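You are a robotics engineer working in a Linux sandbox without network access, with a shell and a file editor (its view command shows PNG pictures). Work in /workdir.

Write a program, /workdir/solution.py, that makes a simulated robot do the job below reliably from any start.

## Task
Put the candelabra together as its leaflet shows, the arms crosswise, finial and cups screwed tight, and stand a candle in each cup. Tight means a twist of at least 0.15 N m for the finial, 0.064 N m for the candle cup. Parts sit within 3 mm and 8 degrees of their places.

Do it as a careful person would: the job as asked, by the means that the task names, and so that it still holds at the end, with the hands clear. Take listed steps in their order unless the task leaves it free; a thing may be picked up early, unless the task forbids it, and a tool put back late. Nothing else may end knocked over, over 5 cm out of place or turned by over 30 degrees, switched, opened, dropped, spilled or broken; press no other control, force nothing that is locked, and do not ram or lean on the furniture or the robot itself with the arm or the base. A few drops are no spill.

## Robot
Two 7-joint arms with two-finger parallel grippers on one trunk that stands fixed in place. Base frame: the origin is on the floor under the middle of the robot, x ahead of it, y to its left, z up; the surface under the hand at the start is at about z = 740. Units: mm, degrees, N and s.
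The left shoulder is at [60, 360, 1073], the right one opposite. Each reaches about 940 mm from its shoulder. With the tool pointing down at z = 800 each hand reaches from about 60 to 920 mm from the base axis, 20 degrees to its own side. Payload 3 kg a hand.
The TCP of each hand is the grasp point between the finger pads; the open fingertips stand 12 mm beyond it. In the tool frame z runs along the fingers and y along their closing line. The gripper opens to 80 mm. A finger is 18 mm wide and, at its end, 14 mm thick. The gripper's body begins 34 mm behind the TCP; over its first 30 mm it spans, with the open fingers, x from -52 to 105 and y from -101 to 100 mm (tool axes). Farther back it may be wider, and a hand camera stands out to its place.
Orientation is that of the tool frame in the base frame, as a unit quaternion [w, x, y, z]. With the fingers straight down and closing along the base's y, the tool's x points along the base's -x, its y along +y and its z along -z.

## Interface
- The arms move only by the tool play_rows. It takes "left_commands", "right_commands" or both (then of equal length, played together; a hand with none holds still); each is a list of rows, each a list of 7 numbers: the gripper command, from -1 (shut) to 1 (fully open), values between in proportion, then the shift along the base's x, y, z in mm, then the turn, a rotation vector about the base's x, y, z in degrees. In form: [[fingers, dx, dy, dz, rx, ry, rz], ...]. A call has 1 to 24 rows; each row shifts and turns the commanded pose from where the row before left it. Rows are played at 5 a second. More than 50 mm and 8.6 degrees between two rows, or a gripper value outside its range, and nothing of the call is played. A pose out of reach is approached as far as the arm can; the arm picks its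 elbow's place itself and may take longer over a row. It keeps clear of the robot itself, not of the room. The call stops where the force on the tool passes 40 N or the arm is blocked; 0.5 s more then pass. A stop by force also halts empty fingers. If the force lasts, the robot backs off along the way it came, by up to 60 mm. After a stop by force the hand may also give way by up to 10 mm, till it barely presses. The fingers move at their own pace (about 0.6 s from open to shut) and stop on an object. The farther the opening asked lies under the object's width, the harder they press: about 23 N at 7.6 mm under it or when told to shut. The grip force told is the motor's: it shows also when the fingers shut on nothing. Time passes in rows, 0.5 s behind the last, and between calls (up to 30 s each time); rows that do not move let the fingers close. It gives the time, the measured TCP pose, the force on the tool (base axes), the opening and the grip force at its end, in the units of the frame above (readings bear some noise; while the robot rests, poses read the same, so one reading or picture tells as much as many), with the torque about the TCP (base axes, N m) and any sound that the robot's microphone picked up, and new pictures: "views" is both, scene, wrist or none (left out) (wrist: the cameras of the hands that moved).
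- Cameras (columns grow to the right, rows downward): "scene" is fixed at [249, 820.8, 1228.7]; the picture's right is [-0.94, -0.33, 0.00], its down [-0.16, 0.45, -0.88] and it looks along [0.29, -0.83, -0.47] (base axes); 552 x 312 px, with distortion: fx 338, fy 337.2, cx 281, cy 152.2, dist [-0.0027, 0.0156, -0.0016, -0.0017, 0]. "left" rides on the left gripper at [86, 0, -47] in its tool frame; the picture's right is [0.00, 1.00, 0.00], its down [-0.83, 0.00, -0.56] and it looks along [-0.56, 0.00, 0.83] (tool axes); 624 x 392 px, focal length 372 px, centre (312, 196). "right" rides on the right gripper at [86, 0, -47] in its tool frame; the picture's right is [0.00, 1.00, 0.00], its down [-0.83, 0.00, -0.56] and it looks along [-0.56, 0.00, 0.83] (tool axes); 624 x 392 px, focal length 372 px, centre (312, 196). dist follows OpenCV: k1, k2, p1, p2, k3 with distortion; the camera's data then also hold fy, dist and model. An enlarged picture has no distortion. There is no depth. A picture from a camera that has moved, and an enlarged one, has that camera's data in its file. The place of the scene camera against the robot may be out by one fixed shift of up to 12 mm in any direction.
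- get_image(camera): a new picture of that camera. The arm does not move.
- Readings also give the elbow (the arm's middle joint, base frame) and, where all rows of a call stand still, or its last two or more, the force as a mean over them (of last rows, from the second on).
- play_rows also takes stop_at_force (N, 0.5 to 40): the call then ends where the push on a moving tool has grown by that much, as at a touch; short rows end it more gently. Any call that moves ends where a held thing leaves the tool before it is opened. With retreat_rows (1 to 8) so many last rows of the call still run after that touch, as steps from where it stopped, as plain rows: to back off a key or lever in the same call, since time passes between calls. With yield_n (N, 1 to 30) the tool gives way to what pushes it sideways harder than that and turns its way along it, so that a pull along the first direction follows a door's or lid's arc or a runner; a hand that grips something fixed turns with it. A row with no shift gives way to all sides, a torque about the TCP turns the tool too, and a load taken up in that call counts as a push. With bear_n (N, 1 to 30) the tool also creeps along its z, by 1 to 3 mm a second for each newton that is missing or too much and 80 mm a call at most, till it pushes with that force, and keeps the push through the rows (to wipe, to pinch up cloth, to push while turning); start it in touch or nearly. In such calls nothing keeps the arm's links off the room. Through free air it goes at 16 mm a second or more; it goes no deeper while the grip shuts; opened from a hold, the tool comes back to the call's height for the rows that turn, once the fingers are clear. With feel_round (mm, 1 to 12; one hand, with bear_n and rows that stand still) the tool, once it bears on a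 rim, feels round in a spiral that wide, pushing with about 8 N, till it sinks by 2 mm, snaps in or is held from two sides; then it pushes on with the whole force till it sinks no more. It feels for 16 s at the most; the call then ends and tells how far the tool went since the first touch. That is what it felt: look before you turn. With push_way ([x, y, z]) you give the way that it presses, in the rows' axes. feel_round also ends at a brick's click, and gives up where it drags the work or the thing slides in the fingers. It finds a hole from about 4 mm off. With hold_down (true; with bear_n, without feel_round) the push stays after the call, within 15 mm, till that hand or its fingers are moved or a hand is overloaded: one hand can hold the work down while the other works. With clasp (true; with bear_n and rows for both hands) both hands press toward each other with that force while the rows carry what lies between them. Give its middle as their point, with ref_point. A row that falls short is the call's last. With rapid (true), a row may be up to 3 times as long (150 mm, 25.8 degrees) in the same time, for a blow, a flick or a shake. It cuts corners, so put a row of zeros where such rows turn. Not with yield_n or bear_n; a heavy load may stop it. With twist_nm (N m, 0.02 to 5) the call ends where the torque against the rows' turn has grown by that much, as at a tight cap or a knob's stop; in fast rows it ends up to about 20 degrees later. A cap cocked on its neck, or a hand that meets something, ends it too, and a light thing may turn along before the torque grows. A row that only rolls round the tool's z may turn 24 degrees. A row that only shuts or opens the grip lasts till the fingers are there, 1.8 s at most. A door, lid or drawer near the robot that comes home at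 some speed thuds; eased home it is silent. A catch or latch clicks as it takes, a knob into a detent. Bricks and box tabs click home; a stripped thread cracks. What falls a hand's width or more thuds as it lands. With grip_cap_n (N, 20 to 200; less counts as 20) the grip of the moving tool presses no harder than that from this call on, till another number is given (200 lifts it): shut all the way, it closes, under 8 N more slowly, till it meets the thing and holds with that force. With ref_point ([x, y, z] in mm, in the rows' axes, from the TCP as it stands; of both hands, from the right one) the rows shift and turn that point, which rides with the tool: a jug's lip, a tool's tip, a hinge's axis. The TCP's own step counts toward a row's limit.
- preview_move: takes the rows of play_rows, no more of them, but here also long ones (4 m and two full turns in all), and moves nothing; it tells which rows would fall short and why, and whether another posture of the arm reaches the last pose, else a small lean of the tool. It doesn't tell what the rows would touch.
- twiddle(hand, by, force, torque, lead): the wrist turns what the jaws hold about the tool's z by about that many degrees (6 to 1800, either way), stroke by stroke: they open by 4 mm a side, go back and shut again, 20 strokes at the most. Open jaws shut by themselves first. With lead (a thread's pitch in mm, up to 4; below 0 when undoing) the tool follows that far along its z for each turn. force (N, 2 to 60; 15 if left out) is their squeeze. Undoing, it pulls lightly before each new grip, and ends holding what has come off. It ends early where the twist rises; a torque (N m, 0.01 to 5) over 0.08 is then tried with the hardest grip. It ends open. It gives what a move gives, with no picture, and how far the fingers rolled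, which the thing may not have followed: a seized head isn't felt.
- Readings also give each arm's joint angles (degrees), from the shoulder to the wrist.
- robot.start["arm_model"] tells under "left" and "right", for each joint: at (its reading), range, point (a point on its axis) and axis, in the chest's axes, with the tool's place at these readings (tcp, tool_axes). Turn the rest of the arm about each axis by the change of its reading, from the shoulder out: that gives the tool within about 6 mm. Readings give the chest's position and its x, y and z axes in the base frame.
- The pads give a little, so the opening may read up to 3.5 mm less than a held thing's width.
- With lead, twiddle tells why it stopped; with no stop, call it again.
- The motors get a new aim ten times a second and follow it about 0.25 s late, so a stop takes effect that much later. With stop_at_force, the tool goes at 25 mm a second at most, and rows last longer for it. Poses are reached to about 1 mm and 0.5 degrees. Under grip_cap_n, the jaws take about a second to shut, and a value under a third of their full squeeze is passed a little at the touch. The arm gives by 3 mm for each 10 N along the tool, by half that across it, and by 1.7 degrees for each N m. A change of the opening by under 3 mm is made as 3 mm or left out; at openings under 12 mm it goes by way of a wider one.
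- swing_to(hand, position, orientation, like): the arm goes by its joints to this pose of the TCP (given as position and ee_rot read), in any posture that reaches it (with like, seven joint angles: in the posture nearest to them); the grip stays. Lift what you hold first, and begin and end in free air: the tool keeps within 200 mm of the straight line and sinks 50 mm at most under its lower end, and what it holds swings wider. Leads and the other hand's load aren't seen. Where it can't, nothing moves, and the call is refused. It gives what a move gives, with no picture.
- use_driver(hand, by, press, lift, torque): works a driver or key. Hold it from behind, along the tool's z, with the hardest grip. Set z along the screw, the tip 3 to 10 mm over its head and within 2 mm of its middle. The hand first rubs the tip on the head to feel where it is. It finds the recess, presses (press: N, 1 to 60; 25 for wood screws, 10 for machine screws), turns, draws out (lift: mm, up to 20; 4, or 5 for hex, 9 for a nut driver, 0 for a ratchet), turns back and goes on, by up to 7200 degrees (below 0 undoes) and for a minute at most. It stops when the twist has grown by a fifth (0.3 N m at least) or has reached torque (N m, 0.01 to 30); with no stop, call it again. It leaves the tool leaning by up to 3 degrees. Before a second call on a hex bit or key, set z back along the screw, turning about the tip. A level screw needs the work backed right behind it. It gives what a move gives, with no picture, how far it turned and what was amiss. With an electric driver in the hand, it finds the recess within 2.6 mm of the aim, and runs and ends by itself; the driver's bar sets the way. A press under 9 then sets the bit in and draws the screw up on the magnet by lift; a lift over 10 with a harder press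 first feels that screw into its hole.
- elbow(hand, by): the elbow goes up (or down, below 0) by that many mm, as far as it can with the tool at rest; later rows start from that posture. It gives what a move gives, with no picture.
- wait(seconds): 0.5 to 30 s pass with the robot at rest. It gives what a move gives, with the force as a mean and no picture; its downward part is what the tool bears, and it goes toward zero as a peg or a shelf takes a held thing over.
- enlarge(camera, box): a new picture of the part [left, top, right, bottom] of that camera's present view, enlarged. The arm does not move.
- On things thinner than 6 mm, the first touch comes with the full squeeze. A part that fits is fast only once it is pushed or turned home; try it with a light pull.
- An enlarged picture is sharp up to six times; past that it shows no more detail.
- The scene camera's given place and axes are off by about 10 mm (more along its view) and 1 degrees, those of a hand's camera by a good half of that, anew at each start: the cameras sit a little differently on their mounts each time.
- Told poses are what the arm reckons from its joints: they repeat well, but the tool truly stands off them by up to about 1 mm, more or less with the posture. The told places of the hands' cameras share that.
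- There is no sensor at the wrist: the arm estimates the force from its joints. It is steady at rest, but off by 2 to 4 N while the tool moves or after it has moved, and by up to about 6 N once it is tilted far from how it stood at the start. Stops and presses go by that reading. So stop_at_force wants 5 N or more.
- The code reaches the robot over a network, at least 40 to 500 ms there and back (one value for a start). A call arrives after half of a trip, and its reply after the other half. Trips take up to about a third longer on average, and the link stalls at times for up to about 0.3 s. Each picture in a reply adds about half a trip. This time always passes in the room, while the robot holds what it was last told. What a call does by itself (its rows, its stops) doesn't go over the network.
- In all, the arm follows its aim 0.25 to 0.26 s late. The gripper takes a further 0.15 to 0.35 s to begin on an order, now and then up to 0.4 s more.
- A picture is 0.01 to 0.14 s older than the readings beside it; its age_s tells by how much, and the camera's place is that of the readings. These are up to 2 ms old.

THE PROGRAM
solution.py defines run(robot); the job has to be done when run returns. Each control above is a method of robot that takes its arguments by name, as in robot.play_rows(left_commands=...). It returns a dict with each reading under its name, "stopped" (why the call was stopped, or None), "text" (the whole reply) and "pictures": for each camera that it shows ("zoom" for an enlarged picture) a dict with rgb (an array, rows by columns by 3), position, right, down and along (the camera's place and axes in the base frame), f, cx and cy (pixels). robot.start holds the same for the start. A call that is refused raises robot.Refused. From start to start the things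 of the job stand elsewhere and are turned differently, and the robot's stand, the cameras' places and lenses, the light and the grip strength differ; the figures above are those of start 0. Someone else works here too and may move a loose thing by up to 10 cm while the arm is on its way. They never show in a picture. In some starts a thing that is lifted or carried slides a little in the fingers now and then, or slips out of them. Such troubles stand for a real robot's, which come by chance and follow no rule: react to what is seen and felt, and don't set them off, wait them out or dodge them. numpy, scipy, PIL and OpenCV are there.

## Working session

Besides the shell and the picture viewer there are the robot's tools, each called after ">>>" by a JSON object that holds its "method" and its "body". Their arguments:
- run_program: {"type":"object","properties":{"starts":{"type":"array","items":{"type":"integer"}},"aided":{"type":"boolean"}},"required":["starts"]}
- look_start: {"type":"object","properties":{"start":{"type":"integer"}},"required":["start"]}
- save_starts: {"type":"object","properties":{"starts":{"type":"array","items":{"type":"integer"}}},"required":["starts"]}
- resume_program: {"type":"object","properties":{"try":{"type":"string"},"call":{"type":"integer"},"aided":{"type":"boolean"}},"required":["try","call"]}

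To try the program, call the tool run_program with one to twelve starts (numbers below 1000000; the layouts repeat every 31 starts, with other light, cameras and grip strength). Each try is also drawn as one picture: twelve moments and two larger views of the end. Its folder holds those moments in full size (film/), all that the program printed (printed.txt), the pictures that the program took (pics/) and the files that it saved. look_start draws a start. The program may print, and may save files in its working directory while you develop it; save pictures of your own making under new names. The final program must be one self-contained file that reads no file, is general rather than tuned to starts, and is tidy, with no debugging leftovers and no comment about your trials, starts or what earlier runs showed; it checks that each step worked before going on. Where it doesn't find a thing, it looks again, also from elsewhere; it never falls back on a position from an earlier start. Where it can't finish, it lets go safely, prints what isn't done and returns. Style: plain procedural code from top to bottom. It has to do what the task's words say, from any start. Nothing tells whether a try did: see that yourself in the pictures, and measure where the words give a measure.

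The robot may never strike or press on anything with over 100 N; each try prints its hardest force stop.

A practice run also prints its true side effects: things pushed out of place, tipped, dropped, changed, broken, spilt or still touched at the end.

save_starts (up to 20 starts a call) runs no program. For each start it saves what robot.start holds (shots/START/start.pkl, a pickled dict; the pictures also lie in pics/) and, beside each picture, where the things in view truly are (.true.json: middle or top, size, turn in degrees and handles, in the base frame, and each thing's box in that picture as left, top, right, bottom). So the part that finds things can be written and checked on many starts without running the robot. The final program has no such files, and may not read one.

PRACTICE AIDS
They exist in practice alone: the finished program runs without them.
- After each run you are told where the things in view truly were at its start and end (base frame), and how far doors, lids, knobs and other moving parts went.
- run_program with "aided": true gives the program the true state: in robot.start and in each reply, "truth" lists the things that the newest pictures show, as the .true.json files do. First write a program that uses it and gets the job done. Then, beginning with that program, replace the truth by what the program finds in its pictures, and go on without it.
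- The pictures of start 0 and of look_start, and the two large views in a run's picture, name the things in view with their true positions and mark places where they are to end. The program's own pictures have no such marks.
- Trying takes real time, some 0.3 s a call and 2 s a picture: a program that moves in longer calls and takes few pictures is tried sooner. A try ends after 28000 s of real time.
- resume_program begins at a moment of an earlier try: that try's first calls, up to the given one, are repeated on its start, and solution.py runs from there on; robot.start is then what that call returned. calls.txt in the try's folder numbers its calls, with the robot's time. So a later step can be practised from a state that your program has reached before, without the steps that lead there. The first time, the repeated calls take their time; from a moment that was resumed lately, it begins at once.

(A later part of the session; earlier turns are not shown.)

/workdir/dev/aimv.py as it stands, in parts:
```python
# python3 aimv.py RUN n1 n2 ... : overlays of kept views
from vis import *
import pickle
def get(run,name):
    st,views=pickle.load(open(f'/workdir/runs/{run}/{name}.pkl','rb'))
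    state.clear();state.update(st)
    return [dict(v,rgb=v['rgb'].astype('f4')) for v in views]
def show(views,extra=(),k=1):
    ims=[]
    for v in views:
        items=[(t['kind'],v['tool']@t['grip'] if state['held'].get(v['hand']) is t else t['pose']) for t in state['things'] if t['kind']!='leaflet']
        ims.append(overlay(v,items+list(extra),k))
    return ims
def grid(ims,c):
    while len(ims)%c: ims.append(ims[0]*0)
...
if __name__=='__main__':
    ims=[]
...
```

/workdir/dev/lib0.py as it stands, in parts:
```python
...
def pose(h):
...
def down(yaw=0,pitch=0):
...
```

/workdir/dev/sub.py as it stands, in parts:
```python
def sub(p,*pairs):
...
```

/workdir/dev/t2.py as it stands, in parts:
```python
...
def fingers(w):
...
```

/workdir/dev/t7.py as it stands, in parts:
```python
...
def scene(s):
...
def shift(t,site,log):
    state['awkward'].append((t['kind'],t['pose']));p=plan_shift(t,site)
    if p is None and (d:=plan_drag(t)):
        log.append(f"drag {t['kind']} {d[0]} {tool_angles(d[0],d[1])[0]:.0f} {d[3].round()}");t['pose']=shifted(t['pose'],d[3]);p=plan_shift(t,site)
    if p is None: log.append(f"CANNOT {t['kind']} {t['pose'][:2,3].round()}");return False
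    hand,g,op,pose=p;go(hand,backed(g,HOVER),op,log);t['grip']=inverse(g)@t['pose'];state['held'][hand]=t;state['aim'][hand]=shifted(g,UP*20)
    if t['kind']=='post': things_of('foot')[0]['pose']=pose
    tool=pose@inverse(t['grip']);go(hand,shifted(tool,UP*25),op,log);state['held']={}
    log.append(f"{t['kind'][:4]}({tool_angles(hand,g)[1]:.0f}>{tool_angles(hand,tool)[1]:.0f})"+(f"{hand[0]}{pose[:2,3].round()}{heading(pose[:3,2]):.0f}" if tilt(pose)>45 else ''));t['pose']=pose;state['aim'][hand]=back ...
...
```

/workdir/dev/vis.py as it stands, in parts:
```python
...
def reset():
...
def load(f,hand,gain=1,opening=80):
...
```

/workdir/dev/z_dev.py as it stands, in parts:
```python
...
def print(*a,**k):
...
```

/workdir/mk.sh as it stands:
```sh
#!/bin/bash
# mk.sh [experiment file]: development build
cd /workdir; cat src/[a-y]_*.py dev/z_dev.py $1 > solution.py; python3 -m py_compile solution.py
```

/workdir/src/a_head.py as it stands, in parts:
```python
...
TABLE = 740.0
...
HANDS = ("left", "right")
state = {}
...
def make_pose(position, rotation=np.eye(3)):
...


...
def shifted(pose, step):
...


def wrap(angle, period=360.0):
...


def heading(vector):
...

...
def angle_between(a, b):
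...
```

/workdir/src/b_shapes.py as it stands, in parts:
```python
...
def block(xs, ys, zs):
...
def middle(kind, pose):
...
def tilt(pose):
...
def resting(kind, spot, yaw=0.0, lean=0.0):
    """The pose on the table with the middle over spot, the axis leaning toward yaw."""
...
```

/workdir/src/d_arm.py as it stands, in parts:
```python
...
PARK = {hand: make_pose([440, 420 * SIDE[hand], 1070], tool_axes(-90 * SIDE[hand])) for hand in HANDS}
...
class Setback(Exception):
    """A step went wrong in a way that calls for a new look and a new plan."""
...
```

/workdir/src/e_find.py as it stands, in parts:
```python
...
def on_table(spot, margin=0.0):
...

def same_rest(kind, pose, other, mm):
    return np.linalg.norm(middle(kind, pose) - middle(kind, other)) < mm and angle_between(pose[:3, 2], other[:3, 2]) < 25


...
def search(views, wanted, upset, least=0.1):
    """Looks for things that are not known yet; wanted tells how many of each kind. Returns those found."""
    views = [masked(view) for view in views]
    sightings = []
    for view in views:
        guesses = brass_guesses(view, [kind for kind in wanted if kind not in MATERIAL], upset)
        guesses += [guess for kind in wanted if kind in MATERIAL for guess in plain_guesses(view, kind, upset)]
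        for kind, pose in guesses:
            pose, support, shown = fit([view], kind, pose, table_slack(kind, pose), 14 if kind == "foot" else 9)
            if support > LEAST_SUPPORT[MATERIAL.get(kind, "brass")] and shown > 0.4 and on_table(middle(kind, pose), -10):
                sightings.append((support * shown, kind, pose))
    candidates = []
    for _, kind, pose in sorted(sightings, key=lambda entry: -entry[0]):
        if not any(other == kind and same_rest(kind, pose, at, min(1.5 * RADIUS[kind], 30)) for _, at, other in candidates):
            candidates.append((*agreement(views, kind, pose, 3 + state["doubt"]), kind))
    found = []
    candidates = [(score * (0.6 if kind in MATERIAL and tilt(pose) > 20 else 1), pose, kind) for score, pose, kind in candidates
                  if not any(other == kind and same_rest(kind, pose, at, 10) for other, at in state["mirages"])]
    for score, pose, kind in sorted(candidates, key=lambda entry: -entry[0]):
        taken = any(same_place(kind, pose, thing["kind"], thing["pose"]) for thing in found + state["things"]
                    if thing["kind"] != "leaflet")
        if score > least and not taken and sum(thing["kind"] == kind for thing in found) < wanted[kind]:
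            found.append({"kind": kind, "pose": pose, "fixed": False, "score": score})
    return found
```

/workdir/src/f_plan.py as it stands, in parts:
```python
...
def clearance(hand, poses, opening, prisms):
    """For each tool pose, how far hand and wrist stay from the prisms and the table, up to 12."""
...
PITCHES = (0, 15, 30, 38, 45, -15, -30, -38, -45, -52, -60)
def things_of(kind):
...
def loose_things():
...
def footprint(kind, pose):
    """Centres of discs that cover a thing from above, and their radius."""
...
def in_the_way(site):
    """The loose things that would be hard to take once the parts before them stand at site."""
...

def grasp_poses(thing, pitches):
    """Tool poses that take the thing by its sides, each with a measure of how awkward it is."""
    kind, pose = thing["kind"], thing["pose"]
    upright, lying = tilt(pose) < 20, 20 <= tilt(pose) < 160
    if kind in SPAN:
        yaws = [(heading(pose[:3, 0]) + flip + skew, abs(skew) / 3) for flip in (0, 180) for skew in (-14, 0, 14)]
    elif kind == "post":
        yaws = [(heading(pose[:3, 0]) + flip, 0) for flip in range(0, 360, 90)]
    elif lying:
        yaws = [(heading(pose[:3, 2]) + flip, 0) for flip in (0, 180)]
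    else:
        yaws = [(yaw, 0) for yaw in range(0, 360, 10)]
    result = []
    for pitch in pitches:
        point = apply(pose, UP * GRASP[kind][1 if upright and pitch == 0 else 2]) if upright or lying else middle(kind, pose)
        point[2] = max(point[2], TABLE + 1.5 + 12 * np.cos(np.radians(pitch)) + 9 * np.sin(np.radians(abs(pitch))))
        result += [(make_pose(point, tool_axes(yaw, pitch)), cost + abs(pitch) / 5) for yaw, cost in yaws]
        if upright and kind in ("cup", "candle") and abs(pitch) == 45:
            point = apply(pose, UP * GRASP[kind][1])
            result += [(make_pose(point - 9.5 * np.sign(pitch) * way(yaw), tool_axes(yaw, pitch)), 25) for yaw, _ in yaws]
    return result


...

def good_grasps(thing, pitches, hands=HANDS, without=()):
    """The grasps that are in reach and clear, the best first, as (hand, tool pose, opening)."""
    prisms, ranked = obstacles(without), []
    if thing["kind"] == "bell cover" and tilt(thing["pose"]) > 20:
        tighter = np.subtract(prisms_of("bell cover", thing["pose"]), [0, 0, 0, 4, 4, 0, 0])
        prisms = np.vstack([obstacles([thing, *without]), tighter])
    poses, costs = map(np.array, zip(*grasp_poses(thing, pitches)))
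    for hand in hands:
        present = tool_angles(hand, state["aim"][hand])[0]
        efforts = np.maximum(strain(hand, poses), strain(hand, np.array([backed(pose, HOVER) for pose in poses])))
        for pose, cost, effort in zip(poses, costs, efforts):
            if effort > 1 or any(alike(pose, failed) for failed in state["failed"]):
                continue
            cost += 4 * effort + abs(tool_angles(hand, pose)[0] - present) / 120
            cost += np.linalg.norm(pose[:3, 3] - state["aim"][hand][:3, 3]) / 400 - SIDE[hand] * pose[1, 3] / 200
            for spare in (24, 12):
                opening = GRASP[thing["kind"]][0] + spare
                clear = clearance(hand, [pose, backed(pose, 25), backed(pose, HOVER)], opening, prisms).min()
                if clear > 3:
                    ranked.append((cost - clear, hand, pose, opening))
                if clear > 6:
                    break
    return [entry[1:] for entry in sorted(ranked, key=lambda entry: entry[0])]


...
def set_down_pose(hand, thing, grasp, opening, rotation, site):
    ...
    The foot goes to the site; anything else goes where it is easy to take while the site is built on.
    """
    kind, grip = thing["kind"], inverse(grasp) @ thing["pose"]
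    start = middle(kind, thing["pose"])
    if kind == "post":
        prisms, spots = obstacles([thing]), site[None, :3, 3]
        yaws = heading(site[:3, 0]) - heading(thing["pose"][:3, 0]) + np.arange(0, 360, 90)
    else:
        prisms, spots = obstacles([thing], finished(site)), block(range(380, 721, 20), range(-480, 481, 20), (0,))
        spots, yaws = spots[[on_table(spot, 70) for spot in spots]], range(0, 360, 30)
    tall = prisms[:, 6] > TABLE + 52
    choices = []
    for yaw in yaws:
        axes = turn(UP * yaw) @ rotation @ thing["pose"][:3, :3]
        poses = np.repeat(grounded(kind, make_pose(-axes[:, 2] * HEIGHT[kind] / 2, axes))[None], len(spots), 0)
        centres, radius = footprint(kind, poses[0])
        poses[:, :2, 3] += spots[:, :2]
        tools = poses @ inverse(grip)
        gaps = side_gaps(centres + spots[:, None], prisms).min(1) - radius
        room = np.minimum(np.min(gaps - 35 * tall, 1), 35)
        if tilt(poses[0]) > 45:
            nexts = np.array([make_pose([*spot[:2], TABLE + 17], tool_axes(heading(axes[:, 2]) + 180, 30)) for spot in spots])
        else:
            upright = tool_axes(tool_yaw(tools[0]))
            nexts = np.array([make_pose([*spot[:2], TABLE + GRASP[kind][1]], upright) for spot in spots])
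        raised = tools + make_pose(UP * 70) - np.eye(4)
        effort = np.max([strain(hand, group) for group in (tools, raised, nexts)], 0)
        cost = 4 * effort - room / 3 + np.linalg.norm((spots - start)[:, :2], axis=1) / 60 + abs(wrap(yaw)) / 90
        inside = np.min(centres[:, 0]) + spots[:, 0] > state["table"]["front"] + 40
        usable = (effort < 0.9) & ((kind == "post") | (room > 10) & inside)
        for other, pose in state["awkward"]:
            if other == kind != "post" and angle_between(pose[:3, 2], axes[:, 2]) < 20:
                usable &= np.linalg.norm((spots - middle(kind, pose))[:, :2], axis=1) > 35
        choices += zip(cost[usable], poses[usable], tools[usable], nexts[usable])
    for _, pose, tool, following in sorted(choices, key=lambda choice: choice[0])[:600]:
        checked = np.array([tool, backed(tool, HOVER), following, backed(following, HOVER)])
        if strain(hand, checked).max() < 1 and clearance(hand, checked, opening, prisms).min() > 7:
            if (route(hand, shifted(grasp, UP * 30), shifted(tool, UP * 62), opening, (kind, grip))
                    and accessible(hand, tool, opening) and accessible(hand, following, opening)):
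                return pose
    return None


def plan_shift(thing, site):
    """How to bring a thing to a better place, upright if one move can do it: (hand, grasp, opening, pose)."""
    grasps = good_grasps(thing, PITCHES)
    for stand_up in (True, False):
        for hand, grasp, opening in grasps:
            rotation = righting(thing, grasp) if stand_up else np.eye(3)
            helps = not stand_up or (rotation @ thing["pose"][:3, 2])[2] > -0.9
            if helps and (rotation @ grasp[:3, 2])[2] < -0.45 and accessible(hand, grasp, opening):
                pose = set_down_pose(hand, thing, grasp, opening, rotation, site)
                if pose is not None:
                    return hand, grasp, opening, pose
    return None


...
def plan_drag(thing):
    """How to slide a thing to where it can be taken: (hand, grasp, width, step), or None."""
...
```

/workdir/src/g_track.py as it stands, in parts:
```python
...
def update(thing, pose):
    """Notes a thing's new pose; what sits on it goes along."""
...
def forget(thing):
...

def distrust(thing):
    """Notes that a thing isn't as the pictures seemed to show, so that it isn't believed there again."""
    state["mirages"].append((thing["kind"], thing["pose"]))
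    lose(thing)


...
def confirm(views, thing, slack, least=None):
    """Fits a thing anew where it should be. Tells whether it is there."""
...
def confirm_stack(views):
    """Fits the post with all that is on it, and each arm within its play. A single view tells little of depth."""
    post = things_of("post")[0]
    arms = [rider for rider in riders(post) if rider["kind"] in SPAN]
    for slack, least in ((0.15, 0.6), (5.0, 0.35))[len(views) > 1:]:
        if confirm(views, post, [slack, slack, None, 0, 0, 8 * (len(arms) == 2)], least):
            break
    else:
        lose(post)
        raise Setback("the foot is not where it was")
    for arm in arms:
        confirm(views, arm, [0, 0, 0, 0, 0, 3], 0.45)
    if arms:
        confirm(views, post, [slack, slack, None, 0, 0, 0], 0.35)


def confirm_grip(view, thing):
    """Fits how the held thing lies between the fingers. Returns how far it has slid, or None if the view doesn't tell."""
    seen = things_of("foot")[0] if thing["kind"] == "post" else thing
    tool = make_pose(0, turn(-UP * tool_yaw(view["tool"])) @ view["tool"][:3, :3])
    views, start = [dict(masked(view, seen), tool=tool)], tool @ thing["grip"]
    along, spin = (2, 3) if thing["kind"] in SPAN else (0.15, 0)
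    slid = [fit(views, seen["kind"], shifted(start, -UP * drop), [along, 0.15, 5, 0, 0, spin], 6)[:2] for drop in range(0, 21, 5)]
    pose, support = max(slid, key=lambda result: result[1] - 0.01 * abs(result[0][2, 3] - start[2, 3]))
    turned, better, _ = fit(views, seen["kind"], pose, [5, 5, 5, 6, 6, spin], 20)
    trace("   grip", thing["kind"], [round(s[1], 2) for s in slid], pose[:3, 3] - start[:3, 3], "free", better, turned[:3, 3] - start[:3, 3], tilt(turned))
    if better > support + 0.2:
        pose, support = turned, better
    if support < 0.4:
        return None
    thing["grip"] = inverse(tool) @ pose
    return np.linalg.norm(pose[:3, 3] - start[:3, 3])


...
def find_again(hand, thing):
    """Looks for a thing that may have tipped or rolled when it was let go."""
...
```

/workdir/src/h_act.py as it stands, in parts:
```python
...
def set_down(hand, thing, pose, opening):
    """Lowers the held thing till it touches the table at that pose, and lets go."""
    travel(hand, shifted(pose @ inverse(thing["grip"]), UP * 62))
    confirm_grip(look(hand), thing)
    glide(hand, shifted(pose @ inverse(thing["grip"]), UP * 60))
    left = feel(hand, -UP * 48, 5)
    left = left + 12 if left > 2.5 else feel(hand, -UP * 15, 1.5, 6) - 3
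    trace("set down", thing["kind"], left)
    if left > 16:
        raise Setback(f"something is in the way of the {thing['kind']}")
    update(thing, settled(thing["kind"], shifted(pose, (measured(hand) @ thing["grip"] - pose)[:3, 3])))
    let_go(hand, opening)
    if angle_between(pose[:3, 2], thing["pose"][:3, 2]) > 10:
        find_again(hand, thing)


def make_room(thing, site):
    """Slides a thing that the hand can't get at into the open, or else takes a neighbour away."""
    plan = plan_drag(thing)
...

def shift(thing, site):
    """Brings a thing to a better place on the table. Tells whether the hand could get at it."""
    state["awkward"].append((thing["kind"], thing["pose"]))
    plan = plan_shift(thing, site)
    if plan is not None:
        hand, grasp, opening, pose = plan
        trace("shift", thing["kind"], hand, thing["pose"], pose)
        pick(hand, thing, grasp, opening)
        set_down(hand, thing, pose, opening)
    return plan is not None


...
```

View /workdir/v.png

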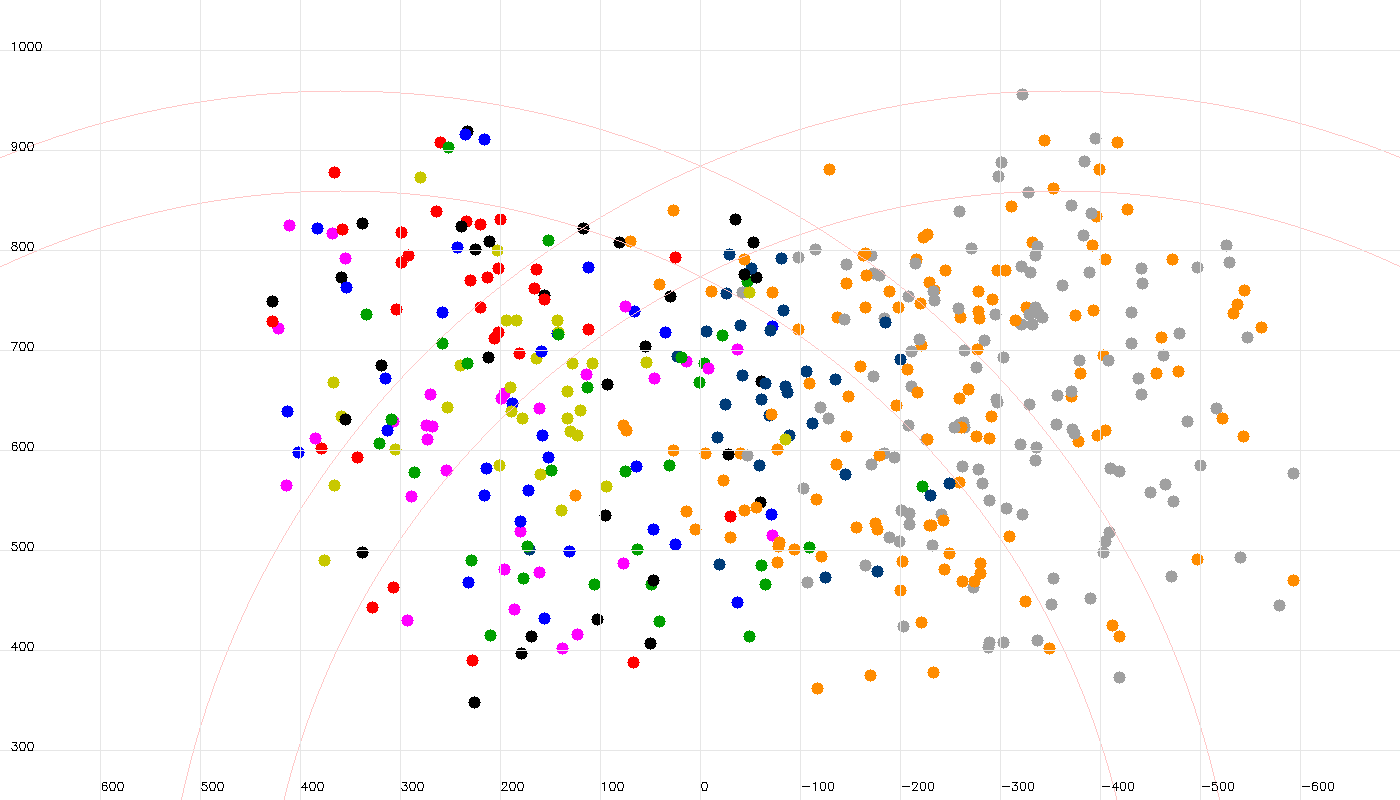

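```bash
cd /workdir/dev; cat > t16.py <<'E'
# marginal far things with jitter: python3 t16.py jitter n layouts...
from t7 import *
import t7
R2=pickle.load(open('rooms2.pkl','rb'))
def scene2(s,rng,j):
    scene(s);state['table']=dict(R2[s][0])
    things_of('leaflet')[0]['pose']=shifted(R2[s][1],[*rng.uniform(-4,4,2),0])
    for t in loose_things(): t['pose']=shifted(t['pose'],[*rng.uniform(-j,j,2),0])
if __name__=='__main__':
  j,n=float(sys.argv[1]),int(sys.argv[2])
  for s in map(int,sys.argv[3:]):
    for k in range(n):
        rng=np.random.default_rng(s*100+k);scene2(s,rng,j);log=[];t0=time.process_time()
        site=make_pose([520,-30,740]);post=things_of('post')[0];update(post,site)
        for t in in_the_way(site): forget(t)
        for t in loose_things():
            if t['kind']!='finial' and not good_grasps(t,(0,)):
                state['aim']=dict(PARK);shift(t,site,log)
        print(s,k,' '.join(log),round(time.process_time()-t0),flush=True)
E
(python3 t16.py 2 6 0 7 21 22 > a.txt &  python3 t16.py 2 6 25 26 30 12 1 > b.txt; wait); cat a.txt b.txt
```

```text
0 0 drag long arm left 0 [-17.  30.   0.] long(15>15) coll(-45>-45) 4
0 1 drag long arm left 0 [-17.  30.   0.] long(15>15) coll(-45>-45) 4
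0 2 drag long arm left 0 [-17.  30.   0.] long(15>15) coll(-45>-45) 4
0 3 drag long arm left 0 [-17.  30.   0.] long(15>15) coll(-45>-45) 4
0 4 drag long arm left 0 [-17.  30.   0.] long(15>15) coll(-45>-45) 4
0 5 long(-30>-30) coll(-45>-45) 4
7 0 drag long arm left -0 [18. 30.  0.] long(-30>-30) 2
7 1 drag long arm left 0 [ 0. 35.  0.] long(-30>-30) 2
7 2 drag long arm left -0 [18. 30.  0.] long(-30>-30) 2
7 3 drag long arm left -0 [18. 30.  0.] long(-30>-30) 2
7 4 drag long arm left 0 [18. 30.  0.] long(-30>-30) 2
7 5 drag long arm left -0 [18. 30.  0.] long(-30>-30) 2
21 0 bead(-15>-15) cand(30>30) cand(-45>-45) cup(-45>-45) 5
21 1 cand(30>30) cand(-45>-45) cup(-38>-38) 4
21 2 cand(30>30) cand(-45>-45) cup(-52>-52) 4
21 3 cand(30>30) cand(-38>-38) cup(-38>-38) 4
21 4 cand(30>30) cand(-45>-45) cup(-38>-38) 4
21 5 cand(30>30) cand(-45>-45) cup(-38>-38) 4
22 0 CANNOT bead [919. 231.] 10
22 1 bead(30>30) 1
22 2 bead(-45>-45) 2
22 3 CANNOT bead [919. 234.] 10
22 4 bead(-45>-45) 2
22 5 CANNOT bead [919. 235.] 10
25 0 long(-30>-30) cand(15>15) 2
25 1 long(-30>-30) cand(15>15) 2
25 2 long(-30>-30) cand(15>15) 2
25 3 long(-30>-30) cand(15>15) 2
25 4 long(-30>-30) cand(15>15) 2
25 5 long(-30>-30) cand(-30>-30) 3
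26 0 cand(45>45) cup(30>30) 2
26 1 cand(45>45) cup(30>30) 2
26 2 cand(45>45) cup(30>30) 2
26 3 cand(45>45) cup(30>30) 2
26 4 cand(45>45) cup(30>30) 2
26 5 cand(45>45) cup(30>30) 2
30 0 coll(-45>-45) 3
30 1 coll(-45>-45) 3
30 2 coll(-45>-45) 3
30 3 coll(-45>-45) 3
30 4 CANNOT collar [918. 233.] 1
30 5 coll(-45>-45) 3
12 0 drag short arm right 0 [-30.  17.   0.] shor(15>15) cand(-30>-30) 4
12 1 drag short arm right 0 [-30.  17.   0.] shor(15>15) cand(-30>-30) 4
12 2 drag short arm right 0 [-30.  17.   0.] shor(30>30) cand(-38>-38) 4
12 3 drag short arm right 0 [-30.  17.   0.] shor(15>15) cand(-38>-38) 4
12 4 drag short arm right 0 [-30.  17.   0.] shor(15>15) cand(-38>-38) 4
12 5 drag short arm right -0 [-30.  17.   0.] shor(-0>-0) cand(-38>-38) 4
1 0 drag long arm left 0 [ 0. 35.  0.] long(-30>-30) 3
1 1 drag long arm left 0 [ 0. 35.  0.] long(-30>-30) 3
1 2 drag long arm left -0 [ 0. 35.  0.] long(-30>-30) 3
1 3 drag long arm left -0 [ 0. 35.  0.] long(-30>-30) 3
1 4 drag long arm left 0 [ 0. 35.  0.] long(-30>-30) 3
1 5 drag long arm left -0 [-17.  30.   0.] long(-30>-30) 3
```

```bash
cd /workdir; cat dev/sub.py; python3 - <<'E'
import sys;sys.path.insert(0,'/workdir/dev')
from sub import *
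p='/workdir/src/f_plan.py'
sub(p,'''def grasp_poses(thing, pitches):
''','''def grasp_poses(thing, pitches, spacing):
''','''for yaw in range(0, 360, 10)]
    result = []''','''for yaw in range(0, 360, spacing)]
    result = []''','''def good_grasps(thing, pitches, hands=HANDS, without=()):''','''def good_grasps(thing, pitches, hands=HANDS, without=(), spacing=10):''',
'''zip(*grasp_poses(thing, pitches))''','''zip(*grasp_poses(thing, pitches, spacing))''',
'''def plan_shift(thing, site):
    """How to bring a thing to a better place, upright if one move can do it: (hand, grasp, opening, pose)."""
    grasps = good_grasps(thing, PITCHES)
''','''def plan_shift(thing, site, thorough):
    """How to bring a thing to a better place, upright if one move can do it: (hand, grasp, opening, pose)."""
    grasps = good_grasps(thing, range(-60, 46, 3), spacing=3)[:40] if thorough else good_grasps(thing, PITCHES)
''',
'''block(range(380, 721, 20), range(-480, 481, 20), (0,))''','''block(range(380, 821, 20), range(-480, 481, 20), (0,))''',
'''/ 60 + abs(wrap(yaw)) / 90
''','''/ 60 + abs(wrap(yaw)) / 90 + 20 * (spots[:, 0] > 720)
''',
'''    tall = prisms[:, 6] > TABLE + 52
''','''    tall = prisms[:, 6] > TABLE + 52
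    least = np.clip(clearance(hand, [grasp], opening, prisms[:0])[0] - 0.5, 2.5, 7) if np.allclose(rotation, np.eye(3), atol=0.02) else 7
''',
'''clearance(hand, checked, opening, prisms).min() > 7:''','''clearance(hand, checked, opening, prisms).min() > least:''')
p='/workdir/src/h_act.py'
sub(p,'''def shift(thing, site):''','''def shift(thing, site, thorough=False):''','plan = plan_shift(thing, site)','plan = plan_shift(thing, site, thorough)',
'''        find_again(hand, thing)
        return
    distances''','''        find_again(hand, thing)
        return
    if shift(thing, site, True):
        return
    distances''')
p='/workdir/dev/t7.py'
sub(p,"p=plan_shift(t,site)\n    if p is None and (d","p=plan_shift(t,site,False)\n    if p is None and (d","p=plan_shift(t,site)\n    if p is None: log.append(f\"CANNOT","p=plan_shift(t,site,False)\n    if p is None: log.append('FINE');p=plan_shift(t,site,True)\n    if p is None: log.append(f\"CANNOT")
E
cd dev; (python3 t16.py 3 10 22 > a.txt &  python3 t16.py 3 10 30  0 > b.txt; wait); cat a.txt b.txt
```

```text
def sub(p,*pairs):
    s=open(p).read()
    for a,b in zip(pairs[::2],pairs[1::2]):
        assert a in s,(p,a)
        s=s.replace(a,b)
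    open(p,'w').write(s)
def cut(p,a,b,new):
    s=open(p).read();i=s.index(a);j=s.index(b,i) if b else len(s)
    open(p,'w').write(s[:i]+new+s[j:])
22 0 bead(38>38) 1
22 1 bead(30>30) 1
22 2 bead(-45>-45) 2
22 3 bead(38>38) 1
22 4 bead(-45>-45) 2
22 5 bead(38>38) 1
22 6 bead(38>38) 1
22 7 bead(30>30) 1
22 8 bead(38>38) 1
22 9 bead(38>38) 1
30 0 coll(-45>-45) 3
30 1 coll(-45>-45) 3
30 2 coll(-45>-45) 3
30 3 coll(-45>-45) 3
30 4 FINE coll(-42>-42) 3
30 5 coll(-45>-45) 3
30 6 coll(-45>-45) 3
30 7 coll(-45>-45) 2
30 8 coll(-45>-45) 3
30 9 coll(-45>-45) 3
0 0 drag long arm left 0 [-17.  30.   0.] long(15>15) coll(-45>-45) 4
0 1 drag long arm left -0 [-17.  30.   0.] long(15>15) coll(-45>-45) 4
0 2 drag long arm left 0 [-17.  30.   0.] long(15>15) coll(-45>-45) 4
0 3 drag long arm left 0 [-17.  30.   0.] long(15>15) coll(-45>-45) 4
0 4 drag long arm left 0 [-17.  30.   0.] long(15>15) coll(-45>-45) 4
0 5 long(-30>-30) coll(-45>-45) 4
0 6 drag long arm left 0 [-17.  30.   0.] long(15>15) coll(30>30) 2
0 7 drag long arm left -0 [-17.  30.   0.] long(15>15) coll(-45>-45) 4
0 8 drag long arm left -0 [-17.  30.   0.] long(15>15) coll(-45>-45) 4
0 9 drag long arm left -0 [-17.  30.   0.] long(15>15) coll(-45>-45) 4
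```

```bash
cd /workdir/dev; cat > t17.py <<'E'
# coverage map: python3 t17.py kind...
from t7 import *
def one(kind,x,y,yaw):
    reset();state['table']=dict(right=-600,left=540,front=252)
    site=make_pose([520,-30,740])
    post=dict(kind='post',pose=site,fixed=True)
    t=dict(kind=kind,pose=resting(kind,(x,y),yaw,90*(kind=='finial')),fixed=False)
    state['things']=[dict(kind='leaflet',pose=make_pose([861,-41,740]),fixed=True),post,dict(kind='foot',pose=site,fixed=True,on=post),t]
    state['aim']=dict(PARK)
    c,r=footprint(kind,t['pose'])
    if not all(on_table(q,r-5) for q in c): return ' '
    if tilt(t['pose'])<20 and good_grasps(t,(0,)): return '.'
    if plan_shift(t,site,False): return 's'
    if plan_drag(t): return 'd'
    if plan_shift(t,site,True): return 'f'
    return 'X'
if __name__=='__main__':
  rng=np.random.default_rng(0)
  for kind in sys.argv[1:]:
    kind=kind.replace('_',' ')
    ys=list(range(450,-100,-40)) if kind not in('cup','candle') else list(range(100,-581,-40))
    print(kind,ys)
    for x in (960,940,920,900,870,840,825,800):
        print(x,' '.join(one(kind,x,y,rng.uniform(0,360)) for y in ys),flush=True)
E
(timeout 570 python3 t17.py collar bead bell_cover  finial > a.txt &  timeout 570 python3 t17.py cup candle long_arm short_arm > b.txt; wait); cat a.txt b.txt
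```

```text
collar [450, 410, 370, 330, 290, 250, 210, 170, 130, 90, 50, 10, -30, -70]
960 X X X X X X X              
940 s s s s s X X              
920 s s s s s f X              
900 s s s s s s s              
870 s s s s s s s              
840 . . . . . . . s s s s s s s
825 . . . . . . . . s s s s s s
800 . . . . . . . . . . s s s s
bead [450, 410, 370, 330, 290, 250, 210, 170, 130, 90, 50, 10, -30, -70]
960 X X X X X X X              
940 s s s s s X X              
920 s s s s s s X              
900 s s s s s s s              
870 s s s s s s s              
840 . . . . . . .              
825 . . . . . . . . s s s s s s
800 . . . . . . . . . . s s s .
bell cover [450, 410, 370, 330, 290, 250, 210, 170, 130, 90, 50, 10, -30, -70]
960 X X X X X X X              
940 s s s s s X X              
920 s s s s s s s              
900 s s s s s s s              
870 s s s s s s s              
840 . . . . . . .              
825 . . . . . . . . s s s s s s
800 . . . . . . . . . . s s s .
finial [450, 410, 370, 330, 290, 250, 210, 170, 130, 90, 50, 10, -30, -70]
960 X X X X X X X              
940 X X d d X X X              
920 d s s d s X X              
900 s s s d s d s              
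870 s s s s d d s              
840 s s s s s s s              
825 s s s s s s d d d d s d d s
800 s s s s s s s d s d s d s s
cup [100, 60, 20, -20, -60, -100, -140, -180, -220, -260, -300, -340, -380, -420, -460, -500, -540, -580]
960                     X X s X X X X X
940                     s s s s s s X X
920                     s s s s s s s X
900                     s s s s s s s X
870                     s s s s s s s f
840                     . . . . . . s s
825 s s s s s s . . . . . . . . . . s s
800 . s s s s . . . . . . . . . . . s s
candle [100, 60, 20, -20, -60, -100, -140, -180, -220, -260, -300, -340, -380, -420, -460, -500, -540, -580]
960                     X X s X X X X X
940                     s s s s s s X X
920                     s s s s s s s X
900                     s s s s s s s X
870                     s s s s s s s f
840                     . . . . . . s s
825 s s s s s s . . . . . . . . . . s s
800 . s s s s . . . . . . . . . . . s s
long arm [450, 410, 370, 330, 290, 250, 210, 170, 130, 90, 50, 10, -30, -70]
960                            
940   X d X                    
920   X X d s d                
900 X f s s X                  
870 s s s s s s                
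840   . . . .   s              
825   . . . .   .              
800 . . . . . . .       d      
short arm [450, 410, 370, 330, 290, 250, 210, 170, 130, 90, 50, 10, -30, -70]
960 X X X X X X                
940 X X X X X X X              
920 s s s s X X                
900 s s s s s s                
870 d s s s s s                
840 . . . . .                  
825 . . . . . s                
800 . . . . . . .   s          
```

```bash
cd /workdir; grep -ih "sound\|crack\|thud\|click" runs/03[67]_*/log.txt | sed -E 's/^#[0-9]+ t[0-9]+//' | cut -c1-160 | sort | uniq -c | sort -rn | head; for r in 036_start100 037_start120; do grep -h "snug" runs/$r/log.txt | awk '{print $4,$5}' | tr '\n' ';' | cut -c1-900; echo; done
python3 - <<'E'
import sys;sys.path.insert(0,'/workdir/dev')
from sub import *
p='/workdir/src/g_track.py'
sub(p,'''def distrust(thing):
    """Notes that a thing isn't as the pictures seemed to show, so that it isn't believed there again."""
    state["mirages"].append((thing["kind"], thing["pose"]))
''','''def distrust(thing, mm, degrees):
    """Notes that a thing isn't as the pictures seemed to show, so that it isn't believed near that pose again."""
    state["mirages"].append((thing["kind"], thing["pose"], mm, degrees))
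''',
'''    for slack, least in ((0.15, 0.6), (5.0, 0.35))[len(views) > 1:]:
''','''    for arm in arms if len(views) > 1 else ():
        confirm(views, arm, [0, 0, 0, 0, 0, 3], 0.7)
    for slack, least in ((0.15, 0.6), (5.0, 0.35))[len(views) > 1:]:
''',
'''    if better > support + 0.2:
''','''    if better > support + 0.2 and (support < 0.4 or thing["kind"] != "candle"):
''',
'''    """Fits how the held thing lies between the fingers. Returns how far it has slid, or None if the view doesn't tell."""
''','''    """Fits how the held thing lies between the fingers. Returns how far it has slid, or None if the view doesn't tell.

    A candle's faint edges are trusted only to tell how far it has slid down.
    """
''')
p='/workdir/src/e_find.py'
sub(p,'''def same_rest(kind, pose, other, mm):
    return np.linalg.norm(middle(kind, pose) - middle(kind, other)) < mm and angle_between(pose[:3, 2], other[:3, 2]) < 25
''','''def same_rest(kind, pose, other, mm, degrees=25):
    return np.linalg.norm(middle(kind, pose) - middle(kind, other)) < mm and angle_between(pose[:3, 2], other[:3, 2]) <= degrees
''','''same_rest(kind, pose, at, 10) for other, at in state["mirages"])]''','''same_rest(kind, pose, *mirage) for other, *mirage in state["mirages"])]''')
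p='/workdir/src/h_act.py'
sub(p,'''        distrust(thing)
        find_missing''','''        distrust(thing, 10, 25)
        find_missing''','''    distrust(thing)
    raise Setback(f"there is no way''','''    distrust(thing, 30, 180)
    raise Setback(f"there is no way''')
E
cd dev; cat > t18.py <<'E'
# refit of the stack in kept aim views
from aimv import *
def trace(*a):
    if VERB: print('  ',*[x if not isinstance(x,np.ndarray) else (x.round(1) if x.size<4 else (x[:3,3].round(1),round(heading(x[:3,0]),1))) for x in a])
VERB=True
import vis
views=get(sys.argv[1],'aim_'+sys.argv[2])
vis.trace=trace
confirm_stack(views)
E
python3 t18.py 037_start122 322;  python3 t18.py 037_start122 389; python3 t18.py 037_start122 625
```

```text
1.00 0.08;2.12 0.00;3.35 0.03;4.71 0.14;6.18 0.20;7.76 0.22;9.47 0.36;1.00 0.10;2.29 0.07;3.86 0.27;1.00 0.15;2.29 0.41;1.00 0.24;1.00 0.07;2.29 0.05;3.86 0.54;

1.00 0.17;2.12 0.30;1.00 0.15;2.29 0.08;3.86 0.54;1.00 0.17;2.29 0.14;3.86 0.63;1.00 0.14;2.29 0.17;3.86 0.58;1.00 0.10;2.29 0.43;

      fit long arm 0.9161676646706587 [0. 0. 0.] (array([490.4, -61.7, 796. ]), np.float64(-0.3))
      fit post 0.9090909090909091 [0.2 0.2 0. ] (array([490.6, -61.6, 740. ]), np.float64(3.3))
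      fit long arm 0.9462686567164179 [0. 0. 0.] (array([490.6, -61.6, 796. ]), np.float64(-0.3))
      fit post 0.9066666666666666 [-0.  0.  0.] (array([490.6, -61.5, 740. ]), np.float64(3.3))
      fit long arm 0.8647058823529412 [0. 0. 0.] (array([490.4, -61.7, 796. ]), np.float64(-0.6))
      fit post 0.8670520231213873 [-0.4  0.2  0. ] (array([490. , -61.6, 740. ]), np.float64(-0.3))
      fit long arm 0.8941176470588236 [0. 0. 0.] (array([490. , -61.6, 796. ]), np.float64(-0.6))
      fit post 0.8554913294797688 [0. 0. 0.] (array([490.1, -61.6, 740. ]), np.float64(-0.3))
      fit short arm 0.0 none None
      fit long arm 0.6473429951690821 none None
      fit post 0.839622641509434 [0.9 0.1 0. ] (array([490.8, -61. , 740. ]), np.float64(-1.2))
      fit short arm 0.0 none None
      fit long arm 0.8076923076923077 [0. 0. 0.] (array([490.8, -61. , 796. ]), np.float64(-1.2))
      fit post 0.8018867924528302 [0. 0. 0.] (array([490.8, -61. , 740. ]), np.float64(-1.2))
```

```bash
cd /workdir; python3 - <<'E'
import glob,re,numpy as np
out={'cup':[],'finial':[]};steps={'cup':[],'finial':[]}
for f in sorted(glob.glob('runs/03[5-7]_*/log.txt')):
    kind=None;seq=[]
    for l in open(f):
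        m=re.search(r' screw (\S+)',l)
        if m and 'CHECK' not in l: kind=m[1];seq=[]
        m=re.search(r'snug (\S+) (\S+)',l)
        if m: seq.append((float(m[1]),float(m[2])))
        if 'seated' in l and seq: out[kind].append(seq[-1][1]);steps[kind].append(len(seq));seq=[]
for k in out: print(k,len(out[k]),np.percentile(out[k],[0,10,50,90,100]).round(2),np.bincount(steps[k]))
E
grep -h "twiddle" runs/037_start12*/log.txt | cut -d' ' -f6- | cut -c1-110 | head -14
```

```text
cup 92 [0.21 0.24 0.4  0.56 0.69] [ 0 19 28 25  9  7  2  2]
finial 23 [0.28 0.28 0.31 0.34 0.36] [0 2 7 1 0 3 2 2 1 1 0 3 0 1]
twiddle 2172.00 the twist at the wrist rose to the torque asked for [71.0, 0.0, -0.2]
twiddle 1077.00 the twist at the wrist rose to the torque asked for [220.3, 0.3, 0.0]
twiddle 1043.00 the twist at the wrist rose to the torque asked for [-57.6, 0.2, 0.1]
twiddle 1064.00 the twist at the wrist rose to the torque asked for [66.6, 0.2, 0.0]
twiddle 1085.00 the twist at the wrist rose to the torque asked for [55.9, -0.1, 0.1]
twiddle 2172.00 the twist at the wrist rose to the torque asked for [55.0, -0.3, 0.0]
twiddle 1074.00 the twist at the wrist rose to the torque asked for [114.3, 0.4, -0.0]
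twiddle 1064.00 the twist at the wrist rose to the torque asked for [-30.1, 0.1, 0.1]
twiddle 1091.00 the twist at the wrist rose to the torque asked for [54.1, 0.3, -0.0]
twiddle 1064.00 the twist at the wrist rose to the torque asked for [64.6, -0.0, 0.0]
twiddle 2172.00 the twist at the wrist rose to the torque asked for [63.0, -0.1, 0.1]
twiddle 1081.00 the twist at the wrist rose to the torque asked for [-125.2, -0.0, 0.0]
twiddle 1082.00 the twist at the wrist rose to the torque asked for [48.2, -0.1, 0.0]
twiddle 1064.00 the twist at the wrist rose to the torque asked for [60.3, -0.2, -0.0]
```

```bash
cd /workdir; ./mk.sh
```

```text
(no output)
```

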